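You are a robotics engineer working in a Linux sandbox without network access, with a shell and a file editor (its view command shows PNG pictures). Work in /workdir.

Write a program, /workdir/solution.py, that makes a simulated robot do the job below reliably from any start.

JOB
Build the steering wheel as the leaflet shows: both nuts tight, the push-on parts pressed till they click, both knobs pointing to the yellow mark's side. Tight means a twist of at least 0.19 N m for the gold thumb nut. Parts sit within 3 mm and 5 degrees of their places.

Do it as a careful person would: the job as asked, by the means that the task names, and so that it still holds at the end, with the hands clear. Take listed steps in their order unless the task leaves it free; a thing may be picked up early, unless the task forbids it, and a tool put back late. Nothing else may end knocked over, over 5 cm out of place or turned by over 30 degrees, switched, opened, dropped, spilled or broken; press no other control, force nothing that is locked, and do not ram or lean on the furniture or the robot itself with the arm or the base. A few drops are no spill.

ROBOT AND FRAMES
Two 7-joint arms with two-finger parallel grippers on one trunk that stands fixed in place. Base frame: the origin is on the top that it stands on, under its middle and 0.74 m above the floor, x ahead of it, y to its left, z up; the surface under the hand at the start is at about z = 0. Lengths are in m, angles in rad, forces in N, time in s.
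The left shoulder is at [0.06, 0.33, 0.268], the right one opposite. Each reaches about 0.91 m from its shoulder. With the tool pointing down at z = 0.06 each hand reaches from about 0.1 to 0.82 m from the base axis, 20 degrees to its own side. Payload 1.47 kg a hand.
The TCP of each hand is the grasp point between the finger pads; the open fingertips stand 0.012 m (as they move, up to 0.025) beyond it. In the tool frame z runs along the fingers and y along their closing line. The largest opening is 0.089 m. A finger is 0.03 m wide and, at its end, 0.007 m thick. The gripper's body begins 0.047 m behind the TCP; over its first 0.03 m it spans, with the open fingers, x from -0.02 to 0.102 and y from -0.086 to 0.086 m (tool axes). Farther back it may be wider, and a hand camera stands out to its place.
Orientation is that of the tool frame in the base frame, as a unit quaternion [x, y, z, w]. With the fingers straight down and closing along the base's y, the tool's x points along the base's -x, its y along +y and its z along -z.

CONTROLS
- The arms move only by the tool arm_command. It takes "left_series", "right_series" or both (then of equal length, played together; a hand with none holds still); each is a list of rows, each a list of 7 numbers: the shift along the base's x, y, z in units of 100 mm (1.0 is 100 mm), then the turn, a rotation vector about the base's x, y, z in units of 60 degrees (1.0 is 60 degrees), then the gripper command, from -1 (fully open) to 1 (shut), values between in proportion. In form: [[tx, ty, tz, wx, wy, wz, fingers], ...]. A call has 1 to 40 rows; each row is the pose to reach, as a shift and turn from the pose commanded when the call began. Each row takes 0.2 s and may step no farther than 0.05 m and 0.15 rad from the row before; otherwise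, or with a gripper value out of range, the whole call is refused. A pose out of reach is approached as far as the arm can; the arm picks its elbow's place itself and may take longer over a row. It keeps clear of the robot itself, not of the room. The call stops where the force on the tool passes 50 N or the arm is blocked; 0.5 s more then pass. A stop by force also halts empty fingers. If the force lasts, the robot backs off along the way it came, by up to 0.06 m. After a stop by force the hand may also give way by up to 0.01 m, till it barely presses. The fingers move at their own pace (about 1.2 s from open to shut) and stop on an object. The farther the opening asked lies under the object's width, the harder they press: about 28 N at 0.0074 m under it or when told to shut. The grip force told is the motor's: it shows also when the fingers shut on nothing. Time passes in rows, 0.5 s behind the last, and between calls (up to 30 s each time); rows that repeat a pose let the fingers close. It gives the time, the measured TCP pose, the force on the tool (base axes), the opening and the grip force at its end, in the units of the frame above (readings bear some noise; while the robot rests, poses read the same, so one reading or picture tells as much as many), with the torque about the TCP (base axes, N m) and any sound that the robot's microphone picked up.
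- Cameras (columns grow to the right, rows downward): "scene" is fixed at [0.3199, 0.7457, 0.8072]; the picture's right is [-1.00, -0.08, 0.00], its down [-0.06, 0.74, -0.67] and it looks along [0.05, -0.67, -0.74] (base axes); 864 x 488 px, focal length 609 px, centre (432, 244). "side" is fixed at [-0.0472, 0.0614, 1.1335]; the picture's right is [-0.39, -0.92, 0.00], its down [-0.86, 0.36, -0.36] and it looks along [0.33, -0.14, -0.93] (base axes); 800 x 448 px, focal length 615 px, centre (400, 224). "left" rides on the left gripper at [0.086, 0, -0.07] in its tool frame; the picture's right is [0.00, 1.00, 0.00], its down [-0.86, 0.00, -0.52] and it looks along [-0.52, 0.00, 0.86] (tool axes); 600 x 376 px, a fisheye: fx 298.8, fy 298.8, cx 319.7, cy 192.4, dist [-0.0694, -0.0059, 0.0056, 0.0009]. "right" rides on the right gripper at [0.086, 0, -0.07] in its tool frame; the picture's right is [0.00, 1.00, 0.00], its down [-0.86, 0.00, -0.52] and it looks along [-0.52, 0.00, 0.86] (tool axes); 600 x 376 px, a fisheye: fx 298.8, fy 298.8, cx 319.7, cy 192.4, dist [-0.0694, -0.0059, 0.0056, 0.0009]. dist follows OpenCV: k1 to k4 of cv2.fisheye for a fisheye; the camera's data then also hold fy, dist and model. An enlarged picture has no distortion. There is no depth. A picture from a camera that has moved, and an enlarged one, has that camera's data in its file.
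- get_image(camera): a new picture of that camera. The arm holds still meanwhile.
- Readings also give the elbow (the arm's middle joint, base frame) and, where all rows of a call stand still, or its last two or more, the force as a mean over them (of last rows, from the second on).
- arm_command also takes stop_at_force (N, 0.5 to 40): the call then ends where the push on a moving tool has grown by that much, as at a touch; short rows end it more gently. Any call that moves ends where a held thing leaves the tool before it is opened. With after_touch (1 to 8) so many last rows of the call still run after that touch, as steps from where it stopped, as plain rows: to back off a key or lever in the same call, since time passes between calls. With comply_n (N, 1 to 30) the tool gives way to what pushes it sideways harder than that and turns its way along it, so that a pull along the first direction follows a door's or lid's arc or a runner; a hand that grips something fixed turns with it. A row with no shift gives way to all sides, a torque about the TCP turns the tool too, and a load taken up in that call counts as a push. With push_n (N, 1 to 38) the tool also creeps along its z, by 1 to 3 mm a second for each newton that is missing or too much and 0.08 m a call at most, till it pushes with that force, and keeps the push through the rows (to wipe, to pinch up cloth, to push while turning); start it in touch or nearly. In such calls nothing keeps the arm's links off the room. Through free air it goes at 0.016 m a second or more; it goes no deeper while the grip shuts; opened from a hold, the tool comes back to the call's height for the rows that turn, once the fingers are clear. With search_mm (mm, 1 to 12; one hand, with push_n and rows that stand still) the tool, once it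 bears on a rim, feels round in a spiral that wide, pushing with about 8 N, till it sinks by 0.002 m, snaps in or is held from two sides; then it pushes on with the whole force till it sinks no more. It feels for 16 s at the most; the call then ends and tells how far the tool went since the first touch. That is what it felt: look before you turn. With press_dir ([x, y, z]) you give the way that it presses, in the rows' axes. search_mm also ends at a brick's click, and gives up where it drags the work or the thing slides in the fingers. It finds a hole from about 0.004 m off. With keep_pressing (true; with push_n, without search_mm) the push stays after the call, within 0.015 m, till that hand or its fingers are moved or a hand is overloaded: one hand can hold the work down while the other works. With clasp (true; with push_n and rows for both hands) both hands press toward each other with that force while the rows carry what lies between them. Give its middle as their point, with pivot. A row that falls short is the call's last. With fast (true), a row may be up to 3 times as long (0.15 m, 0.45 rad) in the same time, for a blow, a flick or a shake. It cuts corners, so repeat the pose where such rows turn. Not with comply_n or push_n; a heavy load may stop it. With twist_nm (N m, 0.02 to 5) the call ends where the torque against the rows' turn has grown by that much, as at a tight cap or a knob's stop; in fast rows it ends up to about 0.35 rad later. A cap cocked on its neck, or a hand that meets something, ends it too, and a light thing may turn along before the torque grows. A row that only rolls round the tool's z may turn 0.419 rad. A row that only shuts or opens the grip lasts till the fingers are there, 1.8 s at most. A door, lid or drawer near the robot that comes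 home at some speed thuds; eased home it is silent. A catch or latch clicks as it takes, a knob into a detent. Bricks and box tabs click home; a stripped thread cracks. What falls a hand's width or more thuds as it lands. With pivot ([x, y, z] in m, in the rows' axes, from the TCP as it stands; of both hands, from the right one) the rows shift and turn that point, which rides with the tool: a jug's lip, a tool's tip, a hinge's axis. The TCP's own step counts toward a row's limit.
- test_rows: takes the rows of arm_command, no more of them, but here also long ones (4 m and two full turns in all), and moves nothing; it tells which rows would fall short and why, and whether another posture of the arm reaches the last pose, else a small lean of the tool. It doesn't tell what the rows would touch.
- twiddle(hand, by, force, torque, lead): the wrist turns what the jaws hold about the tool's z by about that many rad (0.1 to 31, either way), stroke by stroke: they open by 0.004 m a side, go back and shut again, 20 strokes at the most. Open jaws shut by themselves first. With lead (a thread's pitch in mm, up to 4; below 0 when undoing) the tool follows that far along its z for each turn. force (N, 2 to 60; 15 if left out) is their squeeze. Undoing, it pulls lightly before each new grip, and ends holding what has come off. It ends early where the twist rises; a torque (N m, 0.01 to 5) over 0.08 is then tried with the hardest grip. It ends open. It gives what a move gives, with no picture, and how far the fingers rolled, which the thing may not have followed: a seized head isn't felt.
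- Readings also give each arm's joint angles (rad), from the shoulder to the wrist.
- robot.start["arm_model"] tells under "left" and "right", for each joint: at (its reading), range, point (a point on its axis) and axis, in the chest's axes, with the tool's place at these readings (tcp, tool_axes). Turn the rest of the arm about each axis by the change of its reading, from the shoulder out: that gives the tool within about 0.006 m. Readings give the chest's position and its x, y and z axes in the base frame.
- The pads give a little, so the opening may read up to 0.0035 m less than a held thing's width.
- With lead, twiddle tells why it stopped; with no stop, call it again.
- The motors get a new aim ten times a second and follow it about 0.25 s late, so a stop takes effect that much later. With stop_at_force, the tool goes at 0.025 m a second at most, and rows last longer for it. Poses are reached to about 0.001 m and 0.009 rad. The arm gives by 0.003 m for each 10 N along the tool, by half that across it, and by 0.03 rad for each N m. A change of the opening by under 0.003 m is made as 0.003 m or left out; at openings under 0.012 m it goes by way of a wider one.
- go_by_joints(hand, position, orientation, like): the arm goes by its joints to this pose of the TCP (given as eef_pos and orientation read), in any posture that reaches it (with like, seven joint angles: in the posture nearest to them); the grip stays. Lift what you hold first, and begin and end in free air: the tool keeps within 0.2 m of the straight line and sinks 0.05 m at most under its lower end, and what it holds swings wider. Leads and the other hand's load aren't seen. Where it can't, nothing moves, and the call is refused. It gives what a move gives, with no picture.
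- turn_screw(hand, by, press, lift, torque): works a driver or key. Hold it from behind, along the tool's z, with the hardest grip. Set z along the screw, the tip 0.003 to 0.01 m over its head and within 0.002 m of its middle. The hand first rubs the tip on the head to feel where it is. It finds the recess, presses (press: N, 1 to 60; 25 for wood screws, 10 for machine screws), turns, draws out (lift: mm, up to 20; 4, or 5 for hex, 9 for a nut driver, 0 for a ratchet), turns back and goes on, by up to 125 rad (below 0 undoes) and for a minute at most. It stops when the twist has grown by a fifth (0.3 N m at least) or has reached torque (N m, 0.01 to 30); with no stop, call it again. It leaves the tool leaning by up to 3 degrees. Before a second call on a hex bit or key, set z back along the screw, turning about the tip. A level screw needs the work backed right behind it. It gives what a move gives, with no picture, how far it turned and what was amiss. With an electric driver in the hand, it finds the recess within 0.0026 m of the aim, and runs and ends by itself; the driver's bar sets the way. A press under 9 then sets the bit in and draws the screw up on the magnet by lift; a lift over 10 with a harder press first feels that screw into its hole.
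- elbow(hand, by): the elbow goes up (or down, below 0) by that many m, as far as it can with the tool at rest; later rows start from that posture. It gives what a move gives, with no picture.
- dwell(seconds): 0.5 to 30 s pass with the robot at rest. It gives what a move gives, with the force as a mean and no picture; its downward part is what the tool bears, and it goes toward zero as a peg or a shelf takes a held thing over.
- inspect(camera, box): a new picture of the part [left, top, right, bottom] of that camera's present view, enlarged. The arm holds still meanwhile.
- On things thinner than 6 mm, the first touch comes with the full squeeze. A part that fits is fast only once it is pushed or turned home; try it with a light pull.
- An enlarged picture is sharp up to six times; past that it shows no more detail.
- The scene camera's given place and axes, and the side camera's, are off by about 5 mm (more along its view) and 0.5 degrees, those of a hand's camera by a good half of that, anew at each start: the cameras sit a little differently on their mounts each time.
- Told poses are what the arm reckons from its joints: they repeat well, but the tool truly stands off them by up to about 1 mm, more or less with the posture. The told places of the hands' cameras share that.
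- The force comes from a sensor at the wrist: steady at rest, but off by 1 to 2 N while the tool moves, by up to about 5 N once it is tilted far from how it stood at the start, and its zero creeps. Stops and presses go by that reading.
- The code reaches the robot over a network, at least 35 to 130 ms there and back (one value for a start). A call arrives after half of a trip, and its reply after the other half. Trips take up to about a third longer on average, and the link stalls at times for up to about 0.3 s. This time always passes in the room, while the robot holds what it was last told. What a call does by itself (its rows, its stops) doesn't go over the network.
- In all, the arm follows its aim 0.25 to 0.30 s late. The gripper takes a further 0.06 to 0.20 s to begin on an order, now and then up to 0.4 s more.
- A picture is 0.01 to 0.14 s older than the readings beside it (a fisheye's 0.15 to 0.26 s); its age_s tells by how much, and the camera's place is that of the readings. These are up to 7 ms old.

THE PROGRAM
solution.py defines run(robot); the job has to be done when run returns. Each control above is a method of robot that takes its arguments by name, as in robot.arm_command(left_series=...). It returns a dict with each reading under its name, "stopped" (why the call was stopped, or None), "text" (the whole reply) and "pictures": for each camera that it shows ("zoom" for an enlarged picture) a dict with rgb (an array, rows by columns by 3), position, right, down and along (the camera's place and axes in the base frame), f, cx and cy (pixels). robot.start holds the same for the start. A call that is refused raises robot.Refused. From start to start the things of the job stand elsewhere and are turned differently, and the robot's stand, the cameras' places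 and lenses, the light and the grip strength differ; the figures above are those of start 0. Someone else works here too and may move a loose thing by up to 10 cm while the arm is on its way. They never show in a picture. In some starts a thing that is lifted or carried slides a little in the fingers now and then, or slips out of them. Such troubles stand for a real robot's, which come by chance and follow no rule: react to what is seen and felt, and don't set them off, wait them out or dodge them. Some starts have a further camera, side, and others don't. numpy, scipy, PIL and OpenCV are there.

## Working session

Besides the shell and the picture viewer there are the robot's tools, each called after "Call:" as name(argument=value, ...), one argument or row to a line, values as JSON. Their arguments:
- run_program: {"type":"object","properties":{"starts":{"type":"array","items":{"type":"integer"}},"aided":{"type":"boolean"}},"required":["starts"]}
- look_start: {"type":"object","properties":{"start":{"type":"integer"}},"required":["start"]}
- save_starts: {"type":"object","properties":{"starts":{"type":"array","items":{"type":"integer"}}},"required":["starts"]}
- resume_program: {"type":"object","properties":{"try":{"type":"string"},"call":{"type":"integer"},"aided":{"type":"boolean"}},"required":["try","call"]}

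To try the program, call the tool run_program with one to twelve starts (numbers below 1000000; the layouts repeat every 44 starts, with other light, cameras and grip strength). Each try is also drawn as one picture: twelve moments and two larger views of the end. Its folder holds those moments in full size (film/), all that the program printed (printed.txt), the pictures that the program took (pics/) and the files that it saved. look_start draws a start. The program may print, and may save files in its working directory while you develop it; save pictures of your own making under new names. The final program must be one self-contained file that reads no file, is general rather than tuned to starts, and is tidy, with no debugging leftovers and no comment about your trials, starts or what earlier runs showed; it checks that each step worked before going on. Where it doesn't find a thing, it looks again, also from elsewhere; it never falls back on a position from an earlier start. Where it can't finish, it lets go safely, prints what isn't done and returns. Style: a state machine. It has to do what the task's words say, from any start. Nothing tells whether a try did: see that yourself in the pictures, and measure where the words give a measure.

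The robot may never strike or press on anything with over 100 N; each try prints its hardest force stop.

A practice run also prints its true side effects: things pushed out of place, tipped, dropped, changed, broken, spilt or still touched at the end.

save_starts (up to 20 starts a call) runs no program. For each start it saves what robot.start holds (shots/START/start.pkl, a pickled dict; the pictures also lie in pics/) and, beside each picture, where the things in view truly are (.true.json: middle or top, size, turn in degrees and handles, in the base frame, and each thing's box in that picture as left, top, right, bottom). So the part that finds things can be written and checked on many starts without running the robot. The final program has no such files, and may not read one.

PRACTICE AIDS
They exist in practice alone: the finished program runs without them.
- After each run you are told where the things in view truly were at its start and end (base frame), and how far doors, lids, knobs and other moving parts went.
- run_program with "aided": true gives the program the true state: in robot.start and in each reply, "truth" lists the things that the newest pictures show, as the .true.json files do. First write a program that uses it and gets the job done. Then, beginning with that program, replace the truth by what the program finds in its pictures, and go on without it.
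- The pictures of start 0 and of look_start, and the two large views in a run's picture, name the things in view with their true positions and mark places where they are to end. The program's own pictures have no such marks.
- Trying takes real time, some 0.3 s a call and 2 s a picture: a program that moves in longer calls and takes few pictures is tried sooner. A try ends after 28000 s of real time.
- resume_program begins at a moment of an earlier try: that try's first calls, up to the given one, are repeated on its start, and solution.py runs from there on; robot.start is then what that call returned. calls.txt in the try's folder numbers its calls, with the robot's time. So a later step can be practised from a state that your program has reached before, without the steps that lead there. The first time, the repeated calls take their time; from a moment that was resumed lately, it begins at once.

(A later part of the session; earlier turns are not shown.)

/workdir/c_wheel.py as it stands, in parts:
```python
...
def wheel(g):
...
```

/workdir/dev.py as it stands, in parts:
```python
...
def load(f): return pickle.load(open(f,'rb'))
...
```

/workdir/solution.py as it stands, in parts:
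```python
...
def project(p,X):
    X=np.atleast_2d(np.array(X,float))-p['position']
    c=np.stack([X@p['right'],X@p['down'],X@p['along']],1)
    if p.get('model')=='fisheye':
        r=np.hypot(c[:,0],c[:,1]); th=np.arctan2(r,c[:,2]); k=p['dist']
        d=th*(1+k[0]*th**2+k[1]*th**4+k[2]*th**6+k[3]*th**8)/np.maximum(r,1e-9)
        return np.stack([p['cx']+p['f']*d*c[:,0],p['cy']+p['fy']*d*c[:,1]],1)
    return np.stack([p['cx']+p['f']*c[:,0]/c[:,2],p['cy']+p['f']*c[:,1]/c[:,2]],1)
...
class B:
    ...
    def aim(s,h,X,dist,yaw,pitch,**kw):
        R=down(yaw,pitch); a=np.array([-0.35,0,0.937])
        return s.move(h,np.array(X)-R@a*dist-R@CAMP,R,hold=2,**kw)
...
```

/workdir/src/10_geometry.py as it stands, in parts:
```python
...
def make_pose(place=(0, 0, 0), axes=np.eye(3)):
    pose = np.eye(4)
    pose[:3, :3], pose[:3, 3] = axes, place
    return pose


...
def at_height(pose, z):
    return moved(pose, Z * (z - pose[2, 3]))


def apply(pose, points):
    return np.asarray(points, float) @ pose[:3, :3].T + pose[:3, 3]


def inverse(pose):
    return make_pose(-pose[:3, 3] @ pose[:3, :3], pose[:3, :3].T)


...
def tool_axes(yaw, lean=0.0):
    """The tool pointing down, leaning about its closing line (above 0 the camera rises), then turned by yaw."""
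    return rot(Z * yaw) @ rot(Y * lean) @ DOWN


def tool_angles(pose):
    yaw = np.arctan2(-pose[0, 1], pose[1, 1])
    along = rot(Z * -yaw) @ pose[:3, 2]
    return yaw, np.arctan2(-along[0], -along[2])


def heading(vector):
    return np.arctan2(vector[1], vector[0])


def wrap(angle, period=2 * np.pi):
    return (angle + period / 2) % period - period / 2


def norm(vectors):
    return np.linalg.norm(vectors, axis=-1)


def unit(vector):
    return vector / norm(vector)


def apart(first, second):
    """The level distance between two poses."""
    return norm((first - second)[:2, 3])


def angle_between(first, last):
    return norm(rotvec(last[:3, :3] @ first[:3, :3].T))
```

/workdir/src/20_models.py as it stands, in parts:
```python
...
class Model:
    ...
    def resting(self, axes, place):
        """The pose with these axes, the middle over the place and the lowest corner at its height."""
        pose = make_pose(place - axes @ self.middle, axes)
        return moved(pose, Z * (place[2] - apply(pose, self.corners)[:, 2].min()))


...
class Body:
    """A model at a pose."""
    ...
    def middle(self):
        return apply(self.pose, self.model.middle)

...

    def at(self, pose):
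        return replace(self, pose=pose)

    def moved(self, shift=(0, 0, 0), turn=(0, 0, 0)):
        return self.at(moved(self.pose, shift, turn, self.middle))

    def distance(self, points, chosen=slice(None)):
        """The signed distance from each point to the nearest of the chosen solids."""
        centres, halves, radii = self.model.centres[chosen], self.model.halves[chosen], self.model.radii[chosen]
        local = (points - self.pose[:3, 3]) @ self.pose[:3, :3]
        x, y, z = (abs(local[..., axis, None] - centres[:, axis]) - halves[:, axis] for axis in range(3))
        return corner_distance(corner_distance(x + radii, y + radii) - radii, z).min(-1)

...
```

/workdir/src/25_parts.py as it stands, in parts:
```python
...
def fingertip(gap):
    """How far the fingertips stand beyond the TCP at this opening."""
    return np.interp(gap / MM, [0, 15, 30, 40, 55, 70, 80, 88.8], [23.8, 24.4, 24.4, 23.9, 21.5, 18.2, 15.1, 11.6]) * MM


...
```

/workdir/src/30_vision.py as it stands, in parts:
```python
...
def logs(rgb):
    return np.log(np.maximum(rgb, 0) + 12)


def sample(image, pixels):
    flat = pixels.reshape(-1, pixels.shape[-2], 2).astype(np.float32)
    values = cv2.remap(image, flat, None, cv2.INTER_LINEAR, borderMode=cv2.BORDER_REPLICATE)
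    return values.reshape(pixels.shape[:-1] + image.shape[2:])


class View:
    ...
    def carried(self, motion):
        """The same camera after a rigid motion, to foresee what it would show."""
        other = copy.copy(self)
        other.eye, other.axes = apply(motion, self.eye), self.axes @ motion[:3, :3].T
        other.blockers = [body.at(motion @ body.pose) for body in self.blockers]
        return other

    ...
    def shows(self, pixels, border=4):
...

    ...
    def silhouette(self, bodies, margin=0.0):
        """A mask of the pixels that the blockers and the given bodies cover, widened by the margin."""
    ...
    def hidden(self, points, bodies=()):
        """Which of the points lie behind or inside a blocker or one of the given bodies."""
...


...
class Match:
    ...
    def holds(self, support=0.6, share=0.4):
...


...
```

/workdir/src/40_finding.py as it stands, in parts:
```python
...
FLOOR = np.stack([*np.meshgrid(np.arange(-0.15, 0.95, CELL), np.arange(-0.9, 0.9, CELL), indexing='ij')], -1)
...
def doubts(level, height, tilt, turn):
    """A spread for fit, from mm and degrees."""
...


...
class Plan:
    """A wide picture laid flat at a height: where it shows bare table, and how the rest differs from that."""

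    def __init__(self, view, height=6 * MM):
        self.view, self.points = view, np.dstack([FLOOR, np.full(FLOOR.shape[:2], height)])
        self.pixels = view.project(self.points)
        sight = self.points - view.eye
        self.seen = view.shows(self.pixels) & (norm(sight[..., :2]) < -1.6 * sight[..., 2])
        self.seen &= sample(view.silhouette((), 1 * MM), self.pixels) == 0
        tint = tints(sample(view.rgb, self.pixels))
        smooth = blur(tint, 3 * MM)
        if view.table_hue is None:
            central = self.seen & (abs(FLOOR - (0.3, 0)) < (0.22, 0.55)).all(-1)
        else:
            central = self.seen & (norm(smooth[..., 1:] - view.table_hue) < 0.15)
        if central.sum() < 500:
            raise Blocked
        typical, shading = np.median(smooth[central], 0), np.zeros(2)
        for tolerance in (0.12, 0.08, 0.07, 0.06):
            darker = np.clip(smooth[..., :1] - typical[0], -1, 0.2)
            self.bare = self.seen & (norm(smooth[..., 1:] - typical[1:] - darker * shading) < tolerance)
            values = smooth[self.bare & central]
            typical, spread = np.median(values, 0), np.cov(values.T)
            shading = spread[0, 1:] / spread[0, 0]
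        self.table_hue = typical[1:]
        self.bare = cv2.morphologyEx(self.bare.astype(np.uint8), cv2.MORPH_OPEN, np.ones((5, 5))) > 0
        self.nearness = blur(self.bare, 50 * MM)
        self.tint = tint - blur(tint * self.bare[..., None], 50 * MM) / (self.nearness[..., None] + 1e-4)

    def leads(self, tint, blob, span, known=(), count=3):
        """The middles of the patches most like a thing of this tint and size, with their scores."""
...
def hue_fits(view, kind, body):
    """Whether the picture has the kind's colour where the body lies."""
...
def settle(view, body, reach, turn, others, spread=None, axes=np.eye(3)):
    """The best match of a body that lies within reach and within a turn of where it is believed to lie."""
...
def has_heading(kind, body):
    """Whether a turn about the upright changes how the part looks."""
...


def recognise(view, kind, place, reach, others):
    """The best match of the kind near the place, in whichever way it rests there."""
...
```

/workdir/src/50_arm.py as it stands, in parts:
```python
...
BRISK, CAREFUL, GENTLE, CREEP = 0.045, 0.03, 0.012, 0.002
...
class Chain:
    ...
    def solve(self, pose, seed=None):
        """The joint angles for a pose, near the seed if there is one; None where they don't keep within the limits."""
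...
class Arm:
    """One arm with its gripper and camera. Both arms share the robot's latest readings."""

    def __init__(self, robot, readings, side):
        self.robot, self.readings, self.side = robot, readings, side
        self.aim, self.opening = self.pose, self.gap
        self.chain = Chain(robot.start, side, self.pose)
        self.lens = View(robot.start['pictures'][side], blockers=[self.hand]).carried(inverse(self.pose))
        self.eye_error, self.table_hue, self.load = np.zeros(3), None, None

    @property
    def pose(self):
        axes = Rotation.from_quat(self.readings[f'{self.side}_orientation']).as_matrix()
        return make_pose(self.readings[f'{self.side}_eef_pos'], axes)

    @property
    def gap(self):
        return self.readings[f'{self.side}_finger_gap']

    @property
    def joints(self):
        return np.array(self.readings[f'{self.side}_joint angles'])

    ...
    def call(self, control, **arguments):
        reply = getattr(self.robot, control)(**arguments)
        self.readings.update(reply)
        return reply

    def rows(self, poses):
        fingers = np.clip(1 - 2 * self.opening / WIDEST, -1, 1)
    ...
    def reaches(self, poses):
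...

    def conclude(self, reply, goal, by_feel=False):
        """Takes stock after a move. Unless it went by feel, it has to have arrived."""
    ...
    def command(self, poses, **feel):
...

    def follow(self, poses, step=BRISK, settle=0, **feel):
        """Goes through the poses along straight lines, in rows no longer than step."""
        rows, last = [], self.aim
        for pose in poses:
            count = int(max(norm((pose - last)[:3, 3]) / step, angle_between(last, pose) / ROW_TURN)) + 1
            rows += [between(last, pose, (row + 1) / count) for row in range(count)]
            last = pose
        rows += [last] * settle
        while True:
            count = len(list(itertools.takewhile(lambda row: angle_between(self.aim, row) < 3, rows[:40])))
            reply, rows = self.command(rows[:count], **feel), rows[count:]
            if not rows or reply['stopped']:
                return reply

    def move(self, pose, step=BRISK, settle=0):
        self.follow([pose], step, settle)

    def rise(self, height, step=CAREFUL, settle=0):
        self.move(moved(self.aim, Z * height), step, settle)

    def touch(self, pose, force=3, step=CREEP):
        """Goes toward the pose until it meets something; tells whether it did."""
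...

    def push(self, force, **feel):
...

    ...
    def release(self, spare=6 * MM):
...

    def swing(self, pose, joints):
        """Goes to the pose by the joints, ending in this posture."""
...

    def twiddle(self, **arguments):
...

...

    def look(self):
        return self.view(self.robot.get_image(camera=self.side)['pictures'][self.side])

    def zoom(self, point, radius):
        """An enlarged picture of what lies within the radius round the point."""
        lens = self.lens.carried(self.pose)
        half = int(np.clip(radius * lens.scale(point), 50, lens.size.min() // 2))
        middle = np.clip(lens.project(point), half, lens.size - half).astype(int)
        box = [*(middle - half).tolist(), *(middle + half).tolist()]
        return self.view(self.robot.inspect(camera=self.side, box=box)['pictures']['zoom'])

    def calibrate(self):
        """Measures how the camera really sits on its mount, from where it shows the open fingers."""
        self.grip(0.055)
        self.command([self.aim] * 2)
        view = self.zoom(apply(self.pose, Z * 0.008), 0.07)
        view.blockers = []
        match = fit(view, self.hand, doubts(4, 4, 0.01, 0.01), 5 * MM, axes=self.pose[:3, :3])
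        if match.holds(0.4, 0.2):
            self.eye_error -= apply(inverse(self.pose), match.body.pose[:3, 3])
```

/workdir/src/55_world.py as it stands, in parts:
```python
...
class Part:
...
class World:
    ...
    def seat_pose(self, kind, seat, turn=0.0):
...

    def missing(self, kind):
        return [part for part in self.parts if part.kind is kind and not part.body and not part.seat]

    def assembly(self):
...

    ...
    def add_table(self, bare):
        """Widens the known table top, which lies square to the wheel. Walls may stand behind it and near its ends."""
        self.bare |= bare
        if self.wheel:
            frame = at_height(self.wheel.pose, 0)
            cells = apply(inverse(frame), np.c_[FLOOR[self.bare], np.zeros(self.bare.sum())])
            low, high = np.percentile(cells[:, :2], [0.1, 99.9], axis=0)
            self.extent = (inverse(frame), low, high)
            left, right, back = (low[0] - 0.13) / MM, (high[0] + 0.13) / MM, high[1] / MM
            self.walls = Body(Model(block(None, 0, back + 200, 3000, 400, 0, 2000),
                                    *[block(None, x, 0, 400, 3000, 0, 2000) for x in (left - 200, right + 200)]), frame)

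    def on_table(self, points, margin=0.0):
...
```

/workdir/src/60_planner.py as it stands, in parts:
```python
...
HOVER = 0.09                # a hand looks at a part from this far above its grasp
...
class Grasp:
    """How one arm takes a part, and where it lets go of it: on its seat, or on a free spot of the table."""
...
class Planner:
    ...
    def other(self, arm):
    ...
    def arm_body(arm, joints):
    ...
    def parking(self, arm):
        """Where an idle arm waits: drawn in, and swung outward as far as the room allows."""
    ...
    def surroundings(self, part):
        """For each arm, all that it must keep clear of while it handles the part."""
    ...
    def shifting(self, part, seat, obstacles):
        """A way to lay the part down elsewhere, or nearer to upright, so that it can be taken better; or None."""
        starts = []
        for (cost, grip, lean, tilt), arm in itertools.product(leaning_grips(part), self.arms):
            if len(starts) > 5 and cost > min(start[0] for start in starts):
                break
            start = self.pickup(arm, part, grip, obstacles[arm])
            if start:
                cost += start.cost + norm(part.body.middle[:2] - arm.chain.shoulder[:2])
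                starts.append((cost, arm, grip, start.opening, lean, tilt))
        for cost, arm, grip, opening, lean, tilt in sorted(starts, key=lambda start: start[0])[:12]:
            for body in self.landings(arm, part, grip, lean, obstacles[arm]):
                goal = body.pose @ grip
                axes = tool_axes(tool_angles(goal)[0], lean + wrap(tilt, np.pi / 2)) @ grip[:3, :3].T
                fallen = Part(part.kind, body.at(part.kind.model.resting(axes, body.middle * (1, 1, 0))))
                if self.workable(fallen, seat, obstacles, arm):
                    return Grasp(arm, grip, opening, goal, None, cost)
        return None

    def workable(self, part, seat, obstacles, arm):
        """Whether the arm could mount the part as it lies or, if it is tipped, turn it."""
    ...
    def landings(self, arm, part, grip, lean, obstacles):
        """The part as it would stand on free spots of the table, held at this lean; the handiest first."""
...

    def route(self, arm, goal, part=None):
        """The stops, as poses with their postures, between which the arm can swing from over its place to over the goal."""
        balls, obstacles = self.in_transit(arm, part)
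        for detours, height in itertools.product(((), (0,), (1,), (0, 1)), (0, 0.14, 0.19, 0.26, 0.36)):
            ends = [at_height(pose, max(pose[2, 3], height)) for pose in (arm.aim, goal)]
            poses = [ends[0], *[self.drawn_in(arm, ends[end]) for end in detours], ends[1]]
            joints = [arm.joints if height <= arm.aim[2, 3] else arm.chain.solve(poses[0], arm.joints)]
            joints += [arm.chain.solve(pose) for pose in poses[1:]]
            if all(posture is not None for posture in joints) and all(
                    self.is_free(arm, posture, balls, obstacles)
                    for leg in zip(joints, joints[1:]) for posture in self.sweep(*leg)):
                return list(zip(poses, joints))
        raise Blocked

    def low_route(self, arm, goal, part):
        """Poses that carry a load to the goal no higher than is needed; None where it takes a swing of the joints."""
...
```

```bash
cd /workdir; cat > src/65_scout.py <<'E'
# ---------------------------------------------------------------- looking round

WHEEL_TINT = (-0.76, 0.19, 0.02)
ON_TABLE = doubts(20, 0.05, 0.05, 8)
SPOTS = np.pad(FLOOR[::10, ::10].reshape(-1, 2), ((0, 0), (0, 1)))


def shows_mark(view, wheel):
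    """Whether the yellow mark is seen on the side where the wheel is believed to have it."""
    points = apply(wheel.pose, np.array([(0, 68, 47), (-22, 68, 47), (22, 68, 47)]) * MM)
    pixels = view.project(points)
    colours = logs(sample(view.rgb, pixels[None])[0])
    return view.shows(pixels).all() and ((colours[0] - colours[1:]) @ LOOKS['yellow']).min() > 1.2


class Scout:
    """Finds the wheel, the leaflet and the loose parts with the hand cameras."""

    def __init__(self, world, planner):
        self.world, self.planner, self.leaflet_evidence = world, planner, 0.0

    def search(self, done, arms, weights, most):
        """Looks from where the arms are, then from wherever most of the unseen weight shows, until done tells so."""
        weights, used = weights.copy(), set()
        for count in range(most):
            if done():
                break
            try:
                arm = arms[count] if count < len(arms) else self.go_and_see(weights, used)
                weights *= np.where(self.in_sight(arm, arm.pose), 0.15, 1)
                self.examine(arm)
            except (Blocked, arms[0].robot.Refused):
                continue
        return done()

    def viewpoints(self, arm):
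        """Poses to look from; they keep close to the shoulder until it is known what stands on the table."""
        radii = (0.25, 0.4, 0.55) if self.world.leaflet else (0.25,)
        for radius, bearing, yaw in itertools.product(radii, np.arange(-120, 121, 30) * DEG, np.array([90, 180, 270]) * DEG):
            place = arm.chain.shoulder + rot(Z * bearing) @ X * radius
            if place[0] > 0 and (not self.world.walls or self.world.walls.distance(place) > 0.15):
                yield at_height(make_pose(place, tool_axes(bearing + yaw, 20 * DEG)), 0.36)

    def in_sight(self, arm, pose):
        """Which spots of the table the arm's camera shows well from this pose."""
        lens, points = arm.lens.carried(pose), SPOTS + Z * 0.01
        seen = lens.shows(lens.project(points), 25) & (norm((points - lens.eye)[:, :2]) < 1.1 * lens.eye[2])
        seen[seen] = ~lens.hidden(points[seen], self.world.fixtures())
        return seen

    def go_and_see(self, weights, used):
        if self.world.extent:
            weights = weights * np.where(self.world.on_table(SPOTS), 1, 0.3 * self.world.on_table(SPOTS, -0.12))
        options = [(weights[self.in_sight(arm, pose)].sum() / (1 + apart(arm.pose, pose) + 0.1 * angle_between(arm.pose, pose)),
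                    arm, pose) for arm in self.planner.arms for pose in self.viewpoints(arm) if pose.tobytes() not in used]
        for _, arm, pose in sorted(options, key=lambda option: -option[0])[:20]:
            used.add(pose.tobytes())
            if arm.chain.solve(pose) is not None and self.planner.travel(arm, pose):
                return arm
        raise Blocked

    def examine(self, arm):
        """Takes a wide picture, and enlarged ones of whatever in it may be a missing thing."""
        world, idle = self.world, self.planner.other(arm)
        view = arm.look()
        view.blockers += [world.stand, self.planner.arm_body(idle, idle.joints)]
        if not world.wheel:
            self.find_wheel(arm, Plan(view, 46 * MM))
        if world.wheel:
            self.find_leaflet(view)
            plan = Plan(view, covered=world.fixtures())
            arm.table_hue = plan.table_hue
            world.add_table(plan.bare)
            self.find_parts(arm, plan, 0)

    def find_wheel(self, arm, plan):
        for _, place in plan.leads(WHEEL_TINT, 0.07, WHEEL.span, count=2):
            rough = settle(plan.view, Body(WHEEL, make_pose(place * (1, 1, 0))), 0.06, HALF, [], ON_TABLE)
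            if rough.holds(0.5, 0.7):
                view = arm.zoom(rough.body.middle, WHEEL.span)
                match = fit(view, rough.body, ON_TABLE, 6 * MM)
                if match.holds(0.5, 0.7) and shows_mark(view, match.body):
                    return self.world.place_wheel(match.body.pose)

    def find_leaflet(self, view):
        """The leaflet leans behind the wheel; the view that shows most of it tells where."""
        guess = Body(LEAFLET, self.world.table_frame() @ make_pose(Y * 0.18, rot(X * LEAFLET_SLOPE)))
        match = settle(view, guess, 0.16, 15 * DEG, [self.world.wheel], ON_TABLE)
        if match.holds(0.5, 0.4) and match.evidence > self.leaflet_evidence:
            self.world.leaflet, self.leaflet_evidence = match.body, match.evidence

    def find_parts(self, arm, plan, height):
        """Seeks the missing parts, the large ones first, on a surface at this height."""
        world = self.world
        for kind in sorted(KINDS, key=lambda kind: -kind.model.span):
            known = [part.body for part in world.parts if part.body] + world.assembly()[1:]
            span, reach = kind.model.span, max(0.7 * kind.model.span, 0.018)
            for _, place in plan.leads(kind.tint, kind.blob * MM, span, known) if world.missing(kind) else ():
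                place = np.array([*place[:2], height])
                view = arm.zoom(place, span + reach)
                match = recognise(view, kind, place, reach, world.bodies())
                if self.is_new(view, kind, match):
                    world.missing(kind)[0].body = match.body
                if not world.missing(kind):
                    break

    def is_new(self, view, kind, match):
        """Whether the match is sound, lies clear of all that is known, and no part of like size fits there better."""
        others = self.world.bodies()
        if not (match.holds(0.6, 0.55) and hue_fits(view, kind, match.body)):
            return False
        if min(body.distance(match.body.middle) for body in others if body is not self.world.leaflet) < 2 * MM:
            return False
        foot = np.array([*match.body.middle[:2], match.body.bottom])
        rivals = [rival for rival in KINDS if rival is not kind and 0.7 < rival.model.span / kind.model.span < 1.4
                  and hue_fits(view, rival, match.body)]
        return all(recognise(view, rival, foot, 5 * MM, others).evidence < match.evidence for rival in rivals)
E
cat > src/70_job.py <<'E'
# ---------------------------------------------------------------- the job

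MOST_TRIES = 14             # rounds of planning for one part
OVER_RIM = 12 * MM          # a part is lined up this far above its seat's rim
IN_HAND = np.array([3 * MM, 0.7 * MM, 1.5 * MM, 0.5 * DEG, 2 * DEG, 6 * DEG])
NUT_TORQUE = 0.25


class State(enum.Enum):
    SURVEY, CHOOSE, FIND, PLAN, APPROACH, GRASP, SET_DOWN, CARRY, ALIGN, INSERT, FASTEN, CHECK = range(12)
    DROPPED, BLOCKED, FINISH, DONE = range(12, 16)


class Job:
    """Each state is a method of the same name that returns the next state."""

    def __init__(self, robot):
        readings = dict(robot.start)
        self.robot, self.world = robot, World()
        self.arms = [Arm(robot, readings, side) for side in ('left', 'right')]
        self.planner = Planner(self.world, self.arms)
        self.scout = Scout(self.world, self.planner)
        self.arm, self.part, self.seat, self.way = self.arms[0], None, None, None
        self.tries = self.mishaps = self.misses = 0
        self.last_seen, self.felt_home = None, False

    def run(self):
        state = State.SURVEY
        while state is not State.DONE:
            try:
                state = getattr(self, state.name.lower())()
            except Dropped:
                state = State.DROPPED
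            except (Blocked, self.robot.Refused):
                state = State.BLOCKED

    @property
    def kind(self):
        return self.part.kind

    # Finding

    def survey(self):
        world = self.world
        for arm in self.arms:
            arm.calibrate()
        everywhere = np.ones(len(SPOTS))
        if not self.scout.search(lambda: world.wheel, self.arms, everywhere, 12):
            return State.FINISH
        self.scout.search(lambda: world.leaflet and not any(map(world.missing, KINDS)), self.arms, everywhere, 16)
        return State.CHOOSE

    def choose(self):
        """Takes up the leaflet's next step, with the part that lies nearest to a free seat of its kind."""
        world = self.world
        kind = next((part.kind for part in world.parts if not part.seat), None)
        if kind is None:
            return State.FINISH
        parts = [part for part in world.parts if part.kind is kind]
        pairs = [(part, seat) for part in parts if not part.seat for seat in set(kind.seats) - {part.seat for part in parts}]
        self.part, self.seat = min(pairs, key=lambda pair: apart(pair[0].body.pose, world.seat_pose(kind, pair[1]))
                                   if pair[0].body else np.inf)
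        self.tries, self.mishaps, self.last_seen = 0, 0, None
        return State.PLAN if self.part.body else State.FIND

    def find(self):
        """Looks for the part, first round the place where it was last seen."""
        self.part.body, weights = None, np.ones(len(SPOTS))
        if self.last_seen is not None:
            weights += 50 * np.exp(-(norm((SPOTS - self.last_seen)[:, :2]) / 0.15) ** 2)
        spare = [part for part in self.world.missing(self.kind) if part is not self.part]
        if not self.scout.search(lambda: len(self.world.missing(self.kind)) <= len(spare), [self.arm], weights, 24):
            return State.FINISH
        self.part = self.part if self.part.body else spare[0]
        return State.PLAN

    def look_closely(self, reach):
        """Finds the part again within reach of where it is believed to lie, and tells whether it is there."""
        part, arm, others = self.part, self.arm, self.world.bodies(self.part)
        self.last_seen = part.body.middle
        view = arm.zoom(part.body.middle, part.kind.model.span + reach)
        match = settle(view, part.body, reach, 12 * DEG * has_heading(part.kind, part.body), others)
        fresh = recognise(view, part.kind, np.array([*part.body.middle[:2], part.body.bottom]), reach, others)
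        match = fresh if fresh.evidence > match.evidence + 0.1 * abs(match.evidence) else match
        part.body = match.body if match.holds(0.55, 0.3) and hue_fits(view, part.kind, match.body) else None
        return part.body is not None

    # Picking

    def plan(self):
        self.tries += 1
        self.way = self.planner.best(self.part, self.seat) if self.tries <= MOST_TRIES else None
        if not self.way:
            return State.FINISH
        self.arm = self.way.arm
        return State.APPROACH

    def approach(self):
        """Comes down over the part in two stages, looking at it from each; if it lies otherwise than thought, plans anew."""
        arm, idle, planned = self.arm, self.planner.other(self.arm), self.part.body.pose @ self.way.grip
        if not (self.planner.travel(idle, self.planner.parking(idle)) and self.planner.travel(arm, moved(planned, Z * HOVER))):
            raise Blocked
        for height, opening, reach in ((HOVER, max(self.way.opening, 0.05), 0.02), (0.035, self.way.opening, 0.008)):
            arm.grip(opening)
            arm.move(moved(self.part.body.pose @ self.way.grip, Z * height), CAREFUL)
            if not self.look_closely(reach):
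                return State.FIND
            pose = self.part.body.pose @ self.way.grip
            if norm((pose - planned)[:3, 3]) > 6 * MM or angle_between(pose, planned) > 6 * DEG:
                return State.PLAN
        return State.GRASP

    def grasp(self):
        arm, pose = self.arm, self.part.body.pose @ self.way.grip
        above = moved(pose, Z * 0.026)
        if not arm.reaches([above, pose]):
            raise Blocked
        arm.move(above, GENTLE)
        if arm.touch(pose, 5, 4 * MM):
            raise Blocked
        arm.grip(0)
        if abs(arm.gap - self.kind.pinch.width * MM) > 3.5 * MM:
            arm.grip(self.way.opening)
            raise Blocked
        arm.load, self.part.body, self.misses = Body(self.kind.model, inverse(self.way.grip)), None, 0
        arm.rise(0.02, GENTLE)
        return State.SET_DOWN if self.way.turn is None else State.CARRY

    def bring(self, goal):
        """Takes the load to the goal, low over the table where that can be done."""
        poses = self.planner.low_route(self.arm, goal, self.part)
        if poses and self.arm.reaches(poses[-1:]):
            self.arm.follow(poses, CAREFUL)
        elif not self.planner.travel(self.arm, goal, self.part):
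            raise Blocked

    def set_down(self):
        """Lays the part on a free spot of the table and looks how it has come to rest."""
        arm = self.arm
        self.bring(moved(self.way.goal, Z * 0.02))
        arm.touch(moved(self.way.goal, Z * -0.004), 3, 3 * MM)
        self.part.body = self.planner.fallen(self.kind, arm.held)
        arm.release(12 * MM)
        arm.rise(HOVER)
        arm.grip(max(arm.opening, 0.05))
        return State.PLAN if self.look_closely(0.025) else State.FIND

    # Mounting

    def goal(self, height=0.0):
        """The tool's pose with the load this far above its seat."""
        return moved(self.world.seat_pose(self.kind, self.seat, self.way.turn) @ inverse(self.arm.load.pose), Z * height)

    def height_left(self):
        return self.arm.pose[2, 3] - self.goal()[2, 3]

    def over_rim(self):
        return self.goal((self.kind.rim - self.kind.foot) * MM + OVER_RIM)

    def carry(self):
        self.bring(self.over_rim())
        return State.ALIGN

    def look_at_seat(self, others):
        """A picture of the seat, by which the wheel's place is set right; others are bodies that hide some of it."""
        world = self.world
        view = self.arm.zoom(world.seat_pose(self.kind, self.seat)[:3, 3], self.kind.model.span + 0.05)
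        carrier, inside = world.carrier(self.kind)
        match = settle(view, carrier, 6 * MM, 3 * DEG, inside + others, doubts(4, 1, 0.2, 2))
        if match.holds(0.45, 0.08):
            world.place_wheel(match.body.pose)
        return view, match

    def align(self):
        """Measures the part in the fingers and its seat in one picture, and moves until they are in line."""
        arm = self.arm
        for _ in range(4):
            view, seat = self.look_at_seat([arm.held])
            held = settle(view, arm.held, 6 * MM, 20 * DEG * (self.kind.period > 0), [], IN_HAND, arm.pose[:3, :3])
            if not (held.holds(0.45, 0.15) and seat.holds(0.45, 0.08)):
                break
            arm.load = held.body.at(inverse(arm.pose) @ held.body.pose)
            goal = self.over_rim()
            error = norm(apply(goal, apply(arm.load.pose, self.kind.model.corners))[:, :2]
                         - apply(arm.held.pose, self.kind.model.corners)[:, :2]).max()
            arm.move(goal, GENTLE)
            if error < 2.5 * MM:
                break
        return State.INSERT

    def insert(self):
        """Lowers the part until it bears, and feels for the hole if it stands on the rim."""
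        arm, kind = self.arm, self.kind
        arm.sounds.clear()
        arm.touch(self.goal(-3 * MM))
        if kind.fastening == 'screw' or self.height_left() > 2.5 * MM:
            found = arm.push(8 if kind.fastening == 'press' else 5, search_mm=3)['stopped']
            arm.touch(self.goal(-3 * MM)) if found and kind.fastening == 'lay' else None
            if not found or self.height_left() > (6 if kind.fastening == 'screw' else 3) * MM:
                self.misses += 1
                arm.move(at_height(arm.aim, self.over_rim()[2, 3]))
                if self.misses > 2:
                    raise Blocked
                return State.ALIGN
        return State.FASTEN

    def fasten(self):
        self.felt_home = getattr(self, self.kind.fastening)()
        return State.CHECK

    def let_go(self):
        self.arm.release(5 * MM)
        self.arm.rise(0.045)

    def lay(self):
        self.let_go()
        return True

    def press(self):
        """Pushes the part until it clicks: first in the fingers, then with their tips, where it can't slide."""
        arm = self.arm
        for force in (16, 24, 30):
            if 'snap' not in arm.sounds:
                arm.push(force)
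        seated = self.world.seat_pose(self.kind, self.seat)
        self.let_go()
        if 'snap' not in arm.sounds:
            top = make_pose(seated[:3, 3] + Z * (self.kind.model.high[2] + fingertip(0)), tool_axes(tool_angles(arm.aim)[0]))
            arm.grip(0)
            arm.move(moved(top, Z * 0.01), GENTLE)
            arm.touch(moved(top, Z * -0.004))
            for force in (30, 38):
                if 'snap' not in arm.sounds:
                    arm.push(force)
            arm.rise(0.045)
        return 'snap' in arm.sounds

    def screw(self):
        """Runs the nut down its stud until the twist has risen to the torque."""
        tight = False
        for _ in range(4):
            if not tight:
                tight = 'rose to the torque' in self.arm.twiddle(by=31, force=15, torque=NUT_TORQUE, lead=1.0)['text']
        self.arm.rise(0.045)
        return tight

    def check(self):
        """Looks whether the part sits as it should; if it doesn't, it is taken again from where it is."""
        kind, part = self.kind, self.part
        self.arm.grip(max(self.arm.opening, 0.05))
        seated = Body(kind.model, self.world.seat_pose(kind, self.seat, self.way.turn))
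        view, _ = self.look_at_seat([seated])
        seated = seated.at(self.world.seat_pose(kind, self.seat, self.way.turn))
        match = settle(view, seated, 5 * MM, 20 * DEG * (kind.period > 0), [], doubts(4, 3, 2, 6))
        if self.felt_home:
            part.seat = self.seat
            return State.CHOOSE
        self.last_seen, part.body = seated.middle, match.body if match.holds() else None
        return State.PLAN if part.body else State.FIND

    # Mishaps and the end

    def dropped(self):
        arm = self.arm
        self.last_seen, arm.load = arm.held.middle, None
        arm.grip(0.05)
        self.planner.travel(arm, self.planner.lookout(arm, self.last_seen))
        return State.FIND

    def blocked(self):
        """Draws back. A load is put down again, and a grasp that has failed isn't preferred next time."""
        arm, self.mishaps = self.arm, self.mishaps + 1
        if self.mishaps > 2 * MOST_TRIES or not self.part:
            return State.FINISH
        arm.follow([at_height(arm.aim, max(arm.aim[2, 3] + 0.02, 0.11))], CAREFUL, stop_at_force=20)
        if arm.load:
            self.way = self.planner.putting_back(arm, self.part)
            return State.SET_DOWN if self.way else State.FINISH
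        if not self.part.body:
            return State.FIND
        self.part.failed.append(self.part.body.pose @ self.way.grip)
        return State.PLAN

    def finish(self):
        for arm in self.arms:
            try:
                if arm.load:
                    arm.touch(at_height(arm.aim, 0), 3, 5 * MM)
                    arm.release()
                    arm.rise(0.05)
                self.planner.travel(arm, self.planner.parking(arm))
            except (Dropped, Blocked, self.robot.Refused):
                arm.load = None
        undone = [part.kind.name for part in self.world.parts if not part.seat]
        print('Not mounted: ' + ', '.join(undone) if undone else 'The steering wheel is built.')
        return State.DONE


def run(robot):
    Job(robot).run()
E
python3 - <<'E'
def sub(p,a,b):
    s=open(p).read(); assert a in s,(p,a); open(p,'w').write(s.replace(a,b))
sub('src/20_models.py','''    def at(self, pose):''','''    @property
    def bottom(self):
        return apply(self.pose, self.model.corners)[:, 2].min()

    def at(self, pose):''')
sub('src/40_finding.py','def __init__(self, view, height=6 * MM):','def __init__(self, view, height=6 * MM, covered=()):')
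sub('src/40_finding.py','sample(view.silhouette((), 1 * MM), self.pixels) == 0','sample(view.silhouette(covered, 1 * MM), self.pixels) == 0')
sub('src/50_arm.py','''        self.eye_error, self.table_hue, self.load = np.zeros(3), None, None
''','''        self.eye_error, self.table_hue, self.load = np.zeros(3), None, None
        self.sounds, self.at_rest = set(), True
''')
sub('src/50_arm.py','''        self.readings.update(reply)
''','''        self.readings.update(reply)
        self.sounds.update(word for word in ('snap', 'thud') if word in reply['text'].partition('heard:')[2])
        self.at_rest = control == 'dwell'
''')
sub('src/50_arm.py','''    def look(self):
        return''','''    def come_to_rest(self):
        """Waits out the age of a picture, so that it shows the present pose."""
        if not self.at_rest:
            self.conclude(self.call('dwell', seconds=0.5), self.aim, by_feel=True)

    def look(self):
        self.come_to_rest()
        return''')
sub('src/50_arm.py','''        lens = self.lens.carried(self.pose)
''','''        self.come_to_rest()
        lens = self.lens.carried(self.pose)
''')
sub('src/50_arm.py','''        self.command([self.aim] * 2)
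''','')
sub('src/50_arm.py','''    def follow(self, poses, step=BRISK, settle=0, **feel):''','''    def follow(self, poses, step=BRISK, **feel):''')
sub('src/50_arm.py','''        rows += [last] * settle
''','')
sub('src/50_arm.py','''    def move(self, pose, step=BRISK, settle=0):
        self.follow([pose], step, settle)

    def rise(self, height, step=CAREFUL, settle=0):
        self.move(moved(self.aim, Z * height), step, settle)
''','''    def move(self, pose, step=BRISK):
        if not np.allclose(pose, self.aim, atol=2e-4):
            self.follow([pose], step)

    def rise(self, height, step=CAREFUL):
        self.move(moved(self.aim, Z * height), step)
''')
sub('src/55_world.py','''    def missing(self, kind):''','''    def place_wheel(self, pose):
        """Sets the wheel flat on the table, in line with a pose of its own or of a plate on it."""
        self.wheel = Body(WHEEL, make_pose(pose[:3, 3] * (1, 1, 0), rot(Z * heading(pose[:3, 0]))))

    def table_frame(self):
        """The wheel's pose, turned so that its y points away from the robot."""
        return moved(self.wheel.pose, turn=Z * HALF * (self.wheel.pose[:3, 1] @ self.wheel.pose[:3, 3] < 0))

    def carrier(self, kind):
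        """The body that bears the kind's seats, and those that stand on it."""
        base = FACE_KIND if kind.foot > FACE_KIND.foot else BOARD_KIND if BOARD_KIND.foot < kind.foot < FACE_KIND.foot else None
        bodies = self.assembly()
        carrier = next(body for body in bodies if body.model is (base.model if base else WHEEL))
        return carrier, [body for body in bodies if body is not carrier]

    def fixtures(self):
        return [body for body in (self.wheel, self.leaflet, self.stand) if body]

    def missing(self, kind):''')
sub('src/55_world.py',"frame = at_height(self.wheel.pose, 0)","frame = self.table_frame()")
sub('src/60_planner.py','''                axes = tool_axes(tool_angles(goal)[0], lean + wrap(tilt, np.pi / 2)) @ grip[:3, :3].T
                fallen = Part(part.kind, body.at(part.kind.model.resting(axes, body.middle * (1, 1, 0))))
                if self.workable(fallen, seat, obstacles, arm):
                    return Grasp(arm, grip, opening, goal, None, cost)
        return None
''','''                if self.workable(Part(part.kind, self.fallen(part.kind, body)), seat, obstacles, arm):
                    return Grasp(arm, grip, opening, goal, None, cost)
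        return None

    @staticmethod
    def fallen(kind, body):
        """The part on the table in the rest that is nearest to how it is turned."""
        up = body.pose[2, :3]
        sides = [rot(rest)[2] for rest in kind.rests]
        if kind.pinch.closing is None and norm(up[:2]) > 0.1:
            sides.append(unit(up * (1, 1, 0)))
        side = body.pose[:3, :3] @ max(sides, key=lambda side: side @ up)
        tipping = np.cross(side, Z)
        tipping *= np.arccos(np.clip(side[2], -1, 1)) / (norm(tipping) + 1e-12)
        return body.at(kind.model.resting(rot(tipping) @ body.pose[:3, :3], body.middle * (1, 1, 0)))

    def putting_back(self, arm, part):
        """A way to lay the load on the table as it is held, or None."""
        grip, held = inverse(arm.load.pose), Part(part.kind, arm.held)
        body = next(self.landings(arm, held, grip, tool_angles(arm.pose)[1], self.surroundings(part)[arm]), None)
        return body and Grasp(arm, grip, arm.gap, body.pose @ grip, None, 0.0)
''')
sub('src/60_planner.py','''    def route(self, arm, goal, part=None):
        """The stops, as poses with their postures, between which the arm can swing from over its place to over the goal."""
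''','''    def lookout(self, arm, point):
        """A pose from which the arm's camera looks down on what lies round the point."""
        outward = (point - arm.chain.shoulder) * (1, 1, 0)
        place = arm.chain.shoulder + unit(outward) * np.clip(norm(outward) - 0.08, 0.25, 0.55)
        return at_height(make_pose(place, tool_axes(heading(outward) + HALF, 10 * DEG)), 0.3)

    def travel(self, arm, goal, part=None):
        """Takes the hand through the air to the goal, and tells whether there was a way."""
        if norm((arm.aim - goal)[:3, 3]) < 0.01 and angle_between(arm.aim, goal) < 10 * DEG:
            arm.move(goal)
            return True
        for stops in itertools.islice(self.routes(arm, goal, part), 3):
            try:
                arm.move(at_height(arm.aim, max(arm.aim[2, 3], stops[0][0][2, 3])), CAREFUL)
                for pose, joints in stops[1:]:
                    arm.swing(pose, joints)
            except arm.robot.Refused:
                continue
            arm.move(goal, CAREFUL)
            return True
        return False

    def routes(self, arm, goal, part):
        """Lists of stops, as poses with their postures, between which the arm can swing from its place to over the goal."""
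''')
sub('src/60_planner.py','''                return list(zip(poses, joints))
        raise Blocked
''','''                yield list(zip(poses, joints))
''')
E
cat > src/90_dev.py <<'E'


# ---------------------------------------------------------------- development hook
import pickle as _pk, time as _tm, os as _os, traceback as _tb
np.set_printoptions(suppress=True, linewidth=220, precision=1)
DEV = dict(stop=None, log=None, n=0, job=None, truth={}, t0=_tm.time(), depth=0)
_NAMES = {'circuit board':'board','light bar':'light bar','display':'display','face plate':'face','thumb nut':'nut','orange knob':'orange','purple knob':'purple','red cap':'red button','yellow cap':'yellow','green cap':'green button','blue cap':'blue','hand grip':'grip'}
_MODELS = {id(k.model): k.name for k in KINDS}; _MODELS.update({id(WHEEL): 'wheel', id(LEAFLET): 'leaflet', id(STAND): 'stand'})
_NAMES.update(wheel='wheel', leaflet='leaflet')
def _p(*a):
    if DEV['log'] is None: DEV['log'] = open('log.txt', 'w')
    print(*a, file=DEV['log'], flush=True)
def _tr(name, near):
    L = [t for t in DEV['truth'].get('now', []) if _NAMES.get(name, '?') in t['name']]
    return min(L, key=lambda t: norm(np.array(t['centre']) - near)) if L else None
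def _vs(body):
    name = _MODELS.get(id(body.model), 'other'); c = body.middle
    if name == 'wheel': c = apply(body.pose, (0, .002, .044))
    s = f'{name} {c*1e3} y{heading(body.pose[:3,0])/DEG:.1f} t{body.tilt/DEG:.1f}'
    t = _tr(name, c)
    if t: s += f" ERR {(c-t['centre'])*1e3} y{wrap(heading(body.pose[:3,0])-t['yaw']*DEG)/DEG:.1f} T{t['tilt']}"
    return s
def _pack(b): return (_MODELS.get(id(b.model)) or b.model, b.pose)
class _Robot:
    def __init__(s, r): s.r = r; s.start = r.start; s.Refused = r.Refused
    def __getattr__(s, name):
        def f(**k):
            DEV['n'] += 1
            try: r = getattr(s.r, name)(**k)
            except s.r.Refused as e: DEV['n'] -= 1; _p('    REFUSED', name, e); raise
            if 'truth' in r: DEV['truth']['now'] = r['truth']
            if name in ('get_image', 'inspect'):
                for p in r['pictures'].values(): p['call'] = DEV['n']
                return r
            if name == 'test_rows':
                if 'every row' not in r['text']: _p('    test', r['text'][:250])
                return r
            if name == 'dwell': return r
            h = k.get('hand') or ('left' if 'left_series' in k else 'right')
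            P = make_pose(r[h+'_eef_pos'], Rotation.from_quat(r[h+'_orientation']).as_matrix()); y, l = tool_angles(P)
            x = [z[:150] for z in r['text'].split('\n') if not z.startswith(('left_', 'right_', 'clock', 'chest', 'stops so far'))]
            o = {a: b for a, b in k.items() if a in ('push_n', 'search_mm', 'stop_at_force', 'twist_nm')}
            _p(f"    {DEV['n']} t{r['clock']:.0f} {name[:4]}{len(k.get(h+'_series', []))} {h[0]} {P[:3,3]*1e3} y{y/DEG:.1f} l{l/DEG:.1f} g{r[h+'_finger_gap']*1e3:.1f} F{np.array(r[h+'_force'])} q{np.array(r[h+'_joint angles'])}", o or '', *x)
            return r
        return f
def _hook():
    g = globals()
    v0 = Arm.view
    def view(self, picture):
        v = v0(self, picture); v.call = picture.get('call'); v.cam = {k: x for k, x in picture.items() if k != 'rgb'}; v.raw = picture['rgb']; return v
    Arm.view = view
    def wrapfit(name):
        f0 = g[name]
        def f(view, *a, **k):
            DEV['depth'] += 1
            try: m = f0(view, *a, **k)
            finally: DEV['depth'] -= 1
            if DEV['depth'] == 0:
                _p(f"      {name} #{view.call} sh{m.share:.2f} su{m.support:.2f} ev{m.evidence*1e3:.0f}", _vs(m.body))
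                _os.makedirs('fits', exist_ok=True); fn = f'fits/{view.call:04d}.png'
                if not _os.path.exists(fn): cv2.imwrite(fn, np.asarray(view.raw)[..., ::-1])
                pk = lambda x: _pack(x) if isinstance(x, Body) else x.name if isinstance(x, Kind) else [pk(y) for y in x] if isinstance(x, list) else x
                pk2 = lambda x: (x[0] if isinstance(x[0], str) else None, x[1]) if isinstance(x, tuple) else [pk2(y) for y in x] if isinstance(x, list) else x
                job = DEV['job']; arm = min(job.arms, key=lambda a: norm(a.pose[:3, 3] - view.eye))
                with open('fits/all.pkl', 'ab') as o:
                    _pk.dump(dict(fn=name, call=view.call, cam=view.cam, eye=view.eye, hue=view.table_hue, tool=arm.pose, gap=arm.gap, state=DEV.get('state'), args=pk2(pk(list(a))), result=pk2(pk(m.body)), truth=DEV['truth'].get('now')), o)
            return m
        g[name] = f
    for n in ('fit', 'settle', 'recognise'): wrapfit(n)
    h0 = hue_fits
    def hf(view, kind, body):
        r = h0(view, kind, body)
        if not r and body.model is kind.model: _p('      hue fails', kind.name)
        return r
    g['hue_fits'] = hf
    b0 = Planner.best
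    def best(self, part, seat):
        t = _tm.time(); w = b0(self, part, seat)
        _p('   plan', w and f"{w.arm.side} cost {w.cost:.1f} turn {w.turn} open {w.opening*1e3:.0f} from {np.array(tool_angles(part.body.pose@w.grip))/DEG} to {w.goal[:3,3]*1e3} {np.array(tool_angles(w.goal))/DEG}", f'{_tm.time()-t:.1f}s'); return w
    Planner.best = best
    def wrapstate(st):
        f0 = getattr(Job, st.name.lower())
        def f(self):
            DEV['job'] = self; DEV['state'] = st.name
            _p(f"== {st.name} {self.part and self.kind.name} {self.seat} t{self.arm.readings['clock']:.0f} real {_tm.time()-DEV['t0']:.0f}")
            if DEV['stop'] and st is not State.FINISH:
                r = DEV['stop'](self, st)
                if r: return r
            try: r = f0(self)
            except (Blocked, Dropped) as e:
                _p('   RAISED', type(e).__name__, [f'{x.name}:{x.lineno}' for x in _tb.extract_tb(e.__traceback__)][1:]); raise
            if st is State.SURVEY:
                _p('   eye', [a.eye_error * 1e3 for a in self.arms], 'missing', [p.kind.name for p in self.world.parts if not p.body], self.world.extent and self.world.extent[1:])
            return r
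        setattr(Job, st.name.lower(), f)
    for st in State:
        if st is not State.DONE: wrapstate(st)
_hook()
_run = run
def run(robot):
    DEV['t0'] = _tm.time()
    try: _run(_Robot(robot))
    except Exception:
        _p(_tb.format_exc()); print(_tb.format_exc()[-600:])
E
cat > build.sh <<'E'
#!/bin/bash
# build.sh final | dev [extra.py]
cd /workdir
if [ "$1" = final ]; then cat src/[1-8]*.py > solution.py; else cat src/[1-9]*.py $2 > solution.py; fi
python3 -c "import solution" && wc -l solution.py
E
chmod +x build.sh; mkdir -p x; cat > x/survey.py <<'E'
DEV['stop']=lambda job,st: State.DONE if st is State.CHOOSE else None
E
./build.sh dev x/survey.py
```

```text
1851 solution.py
```

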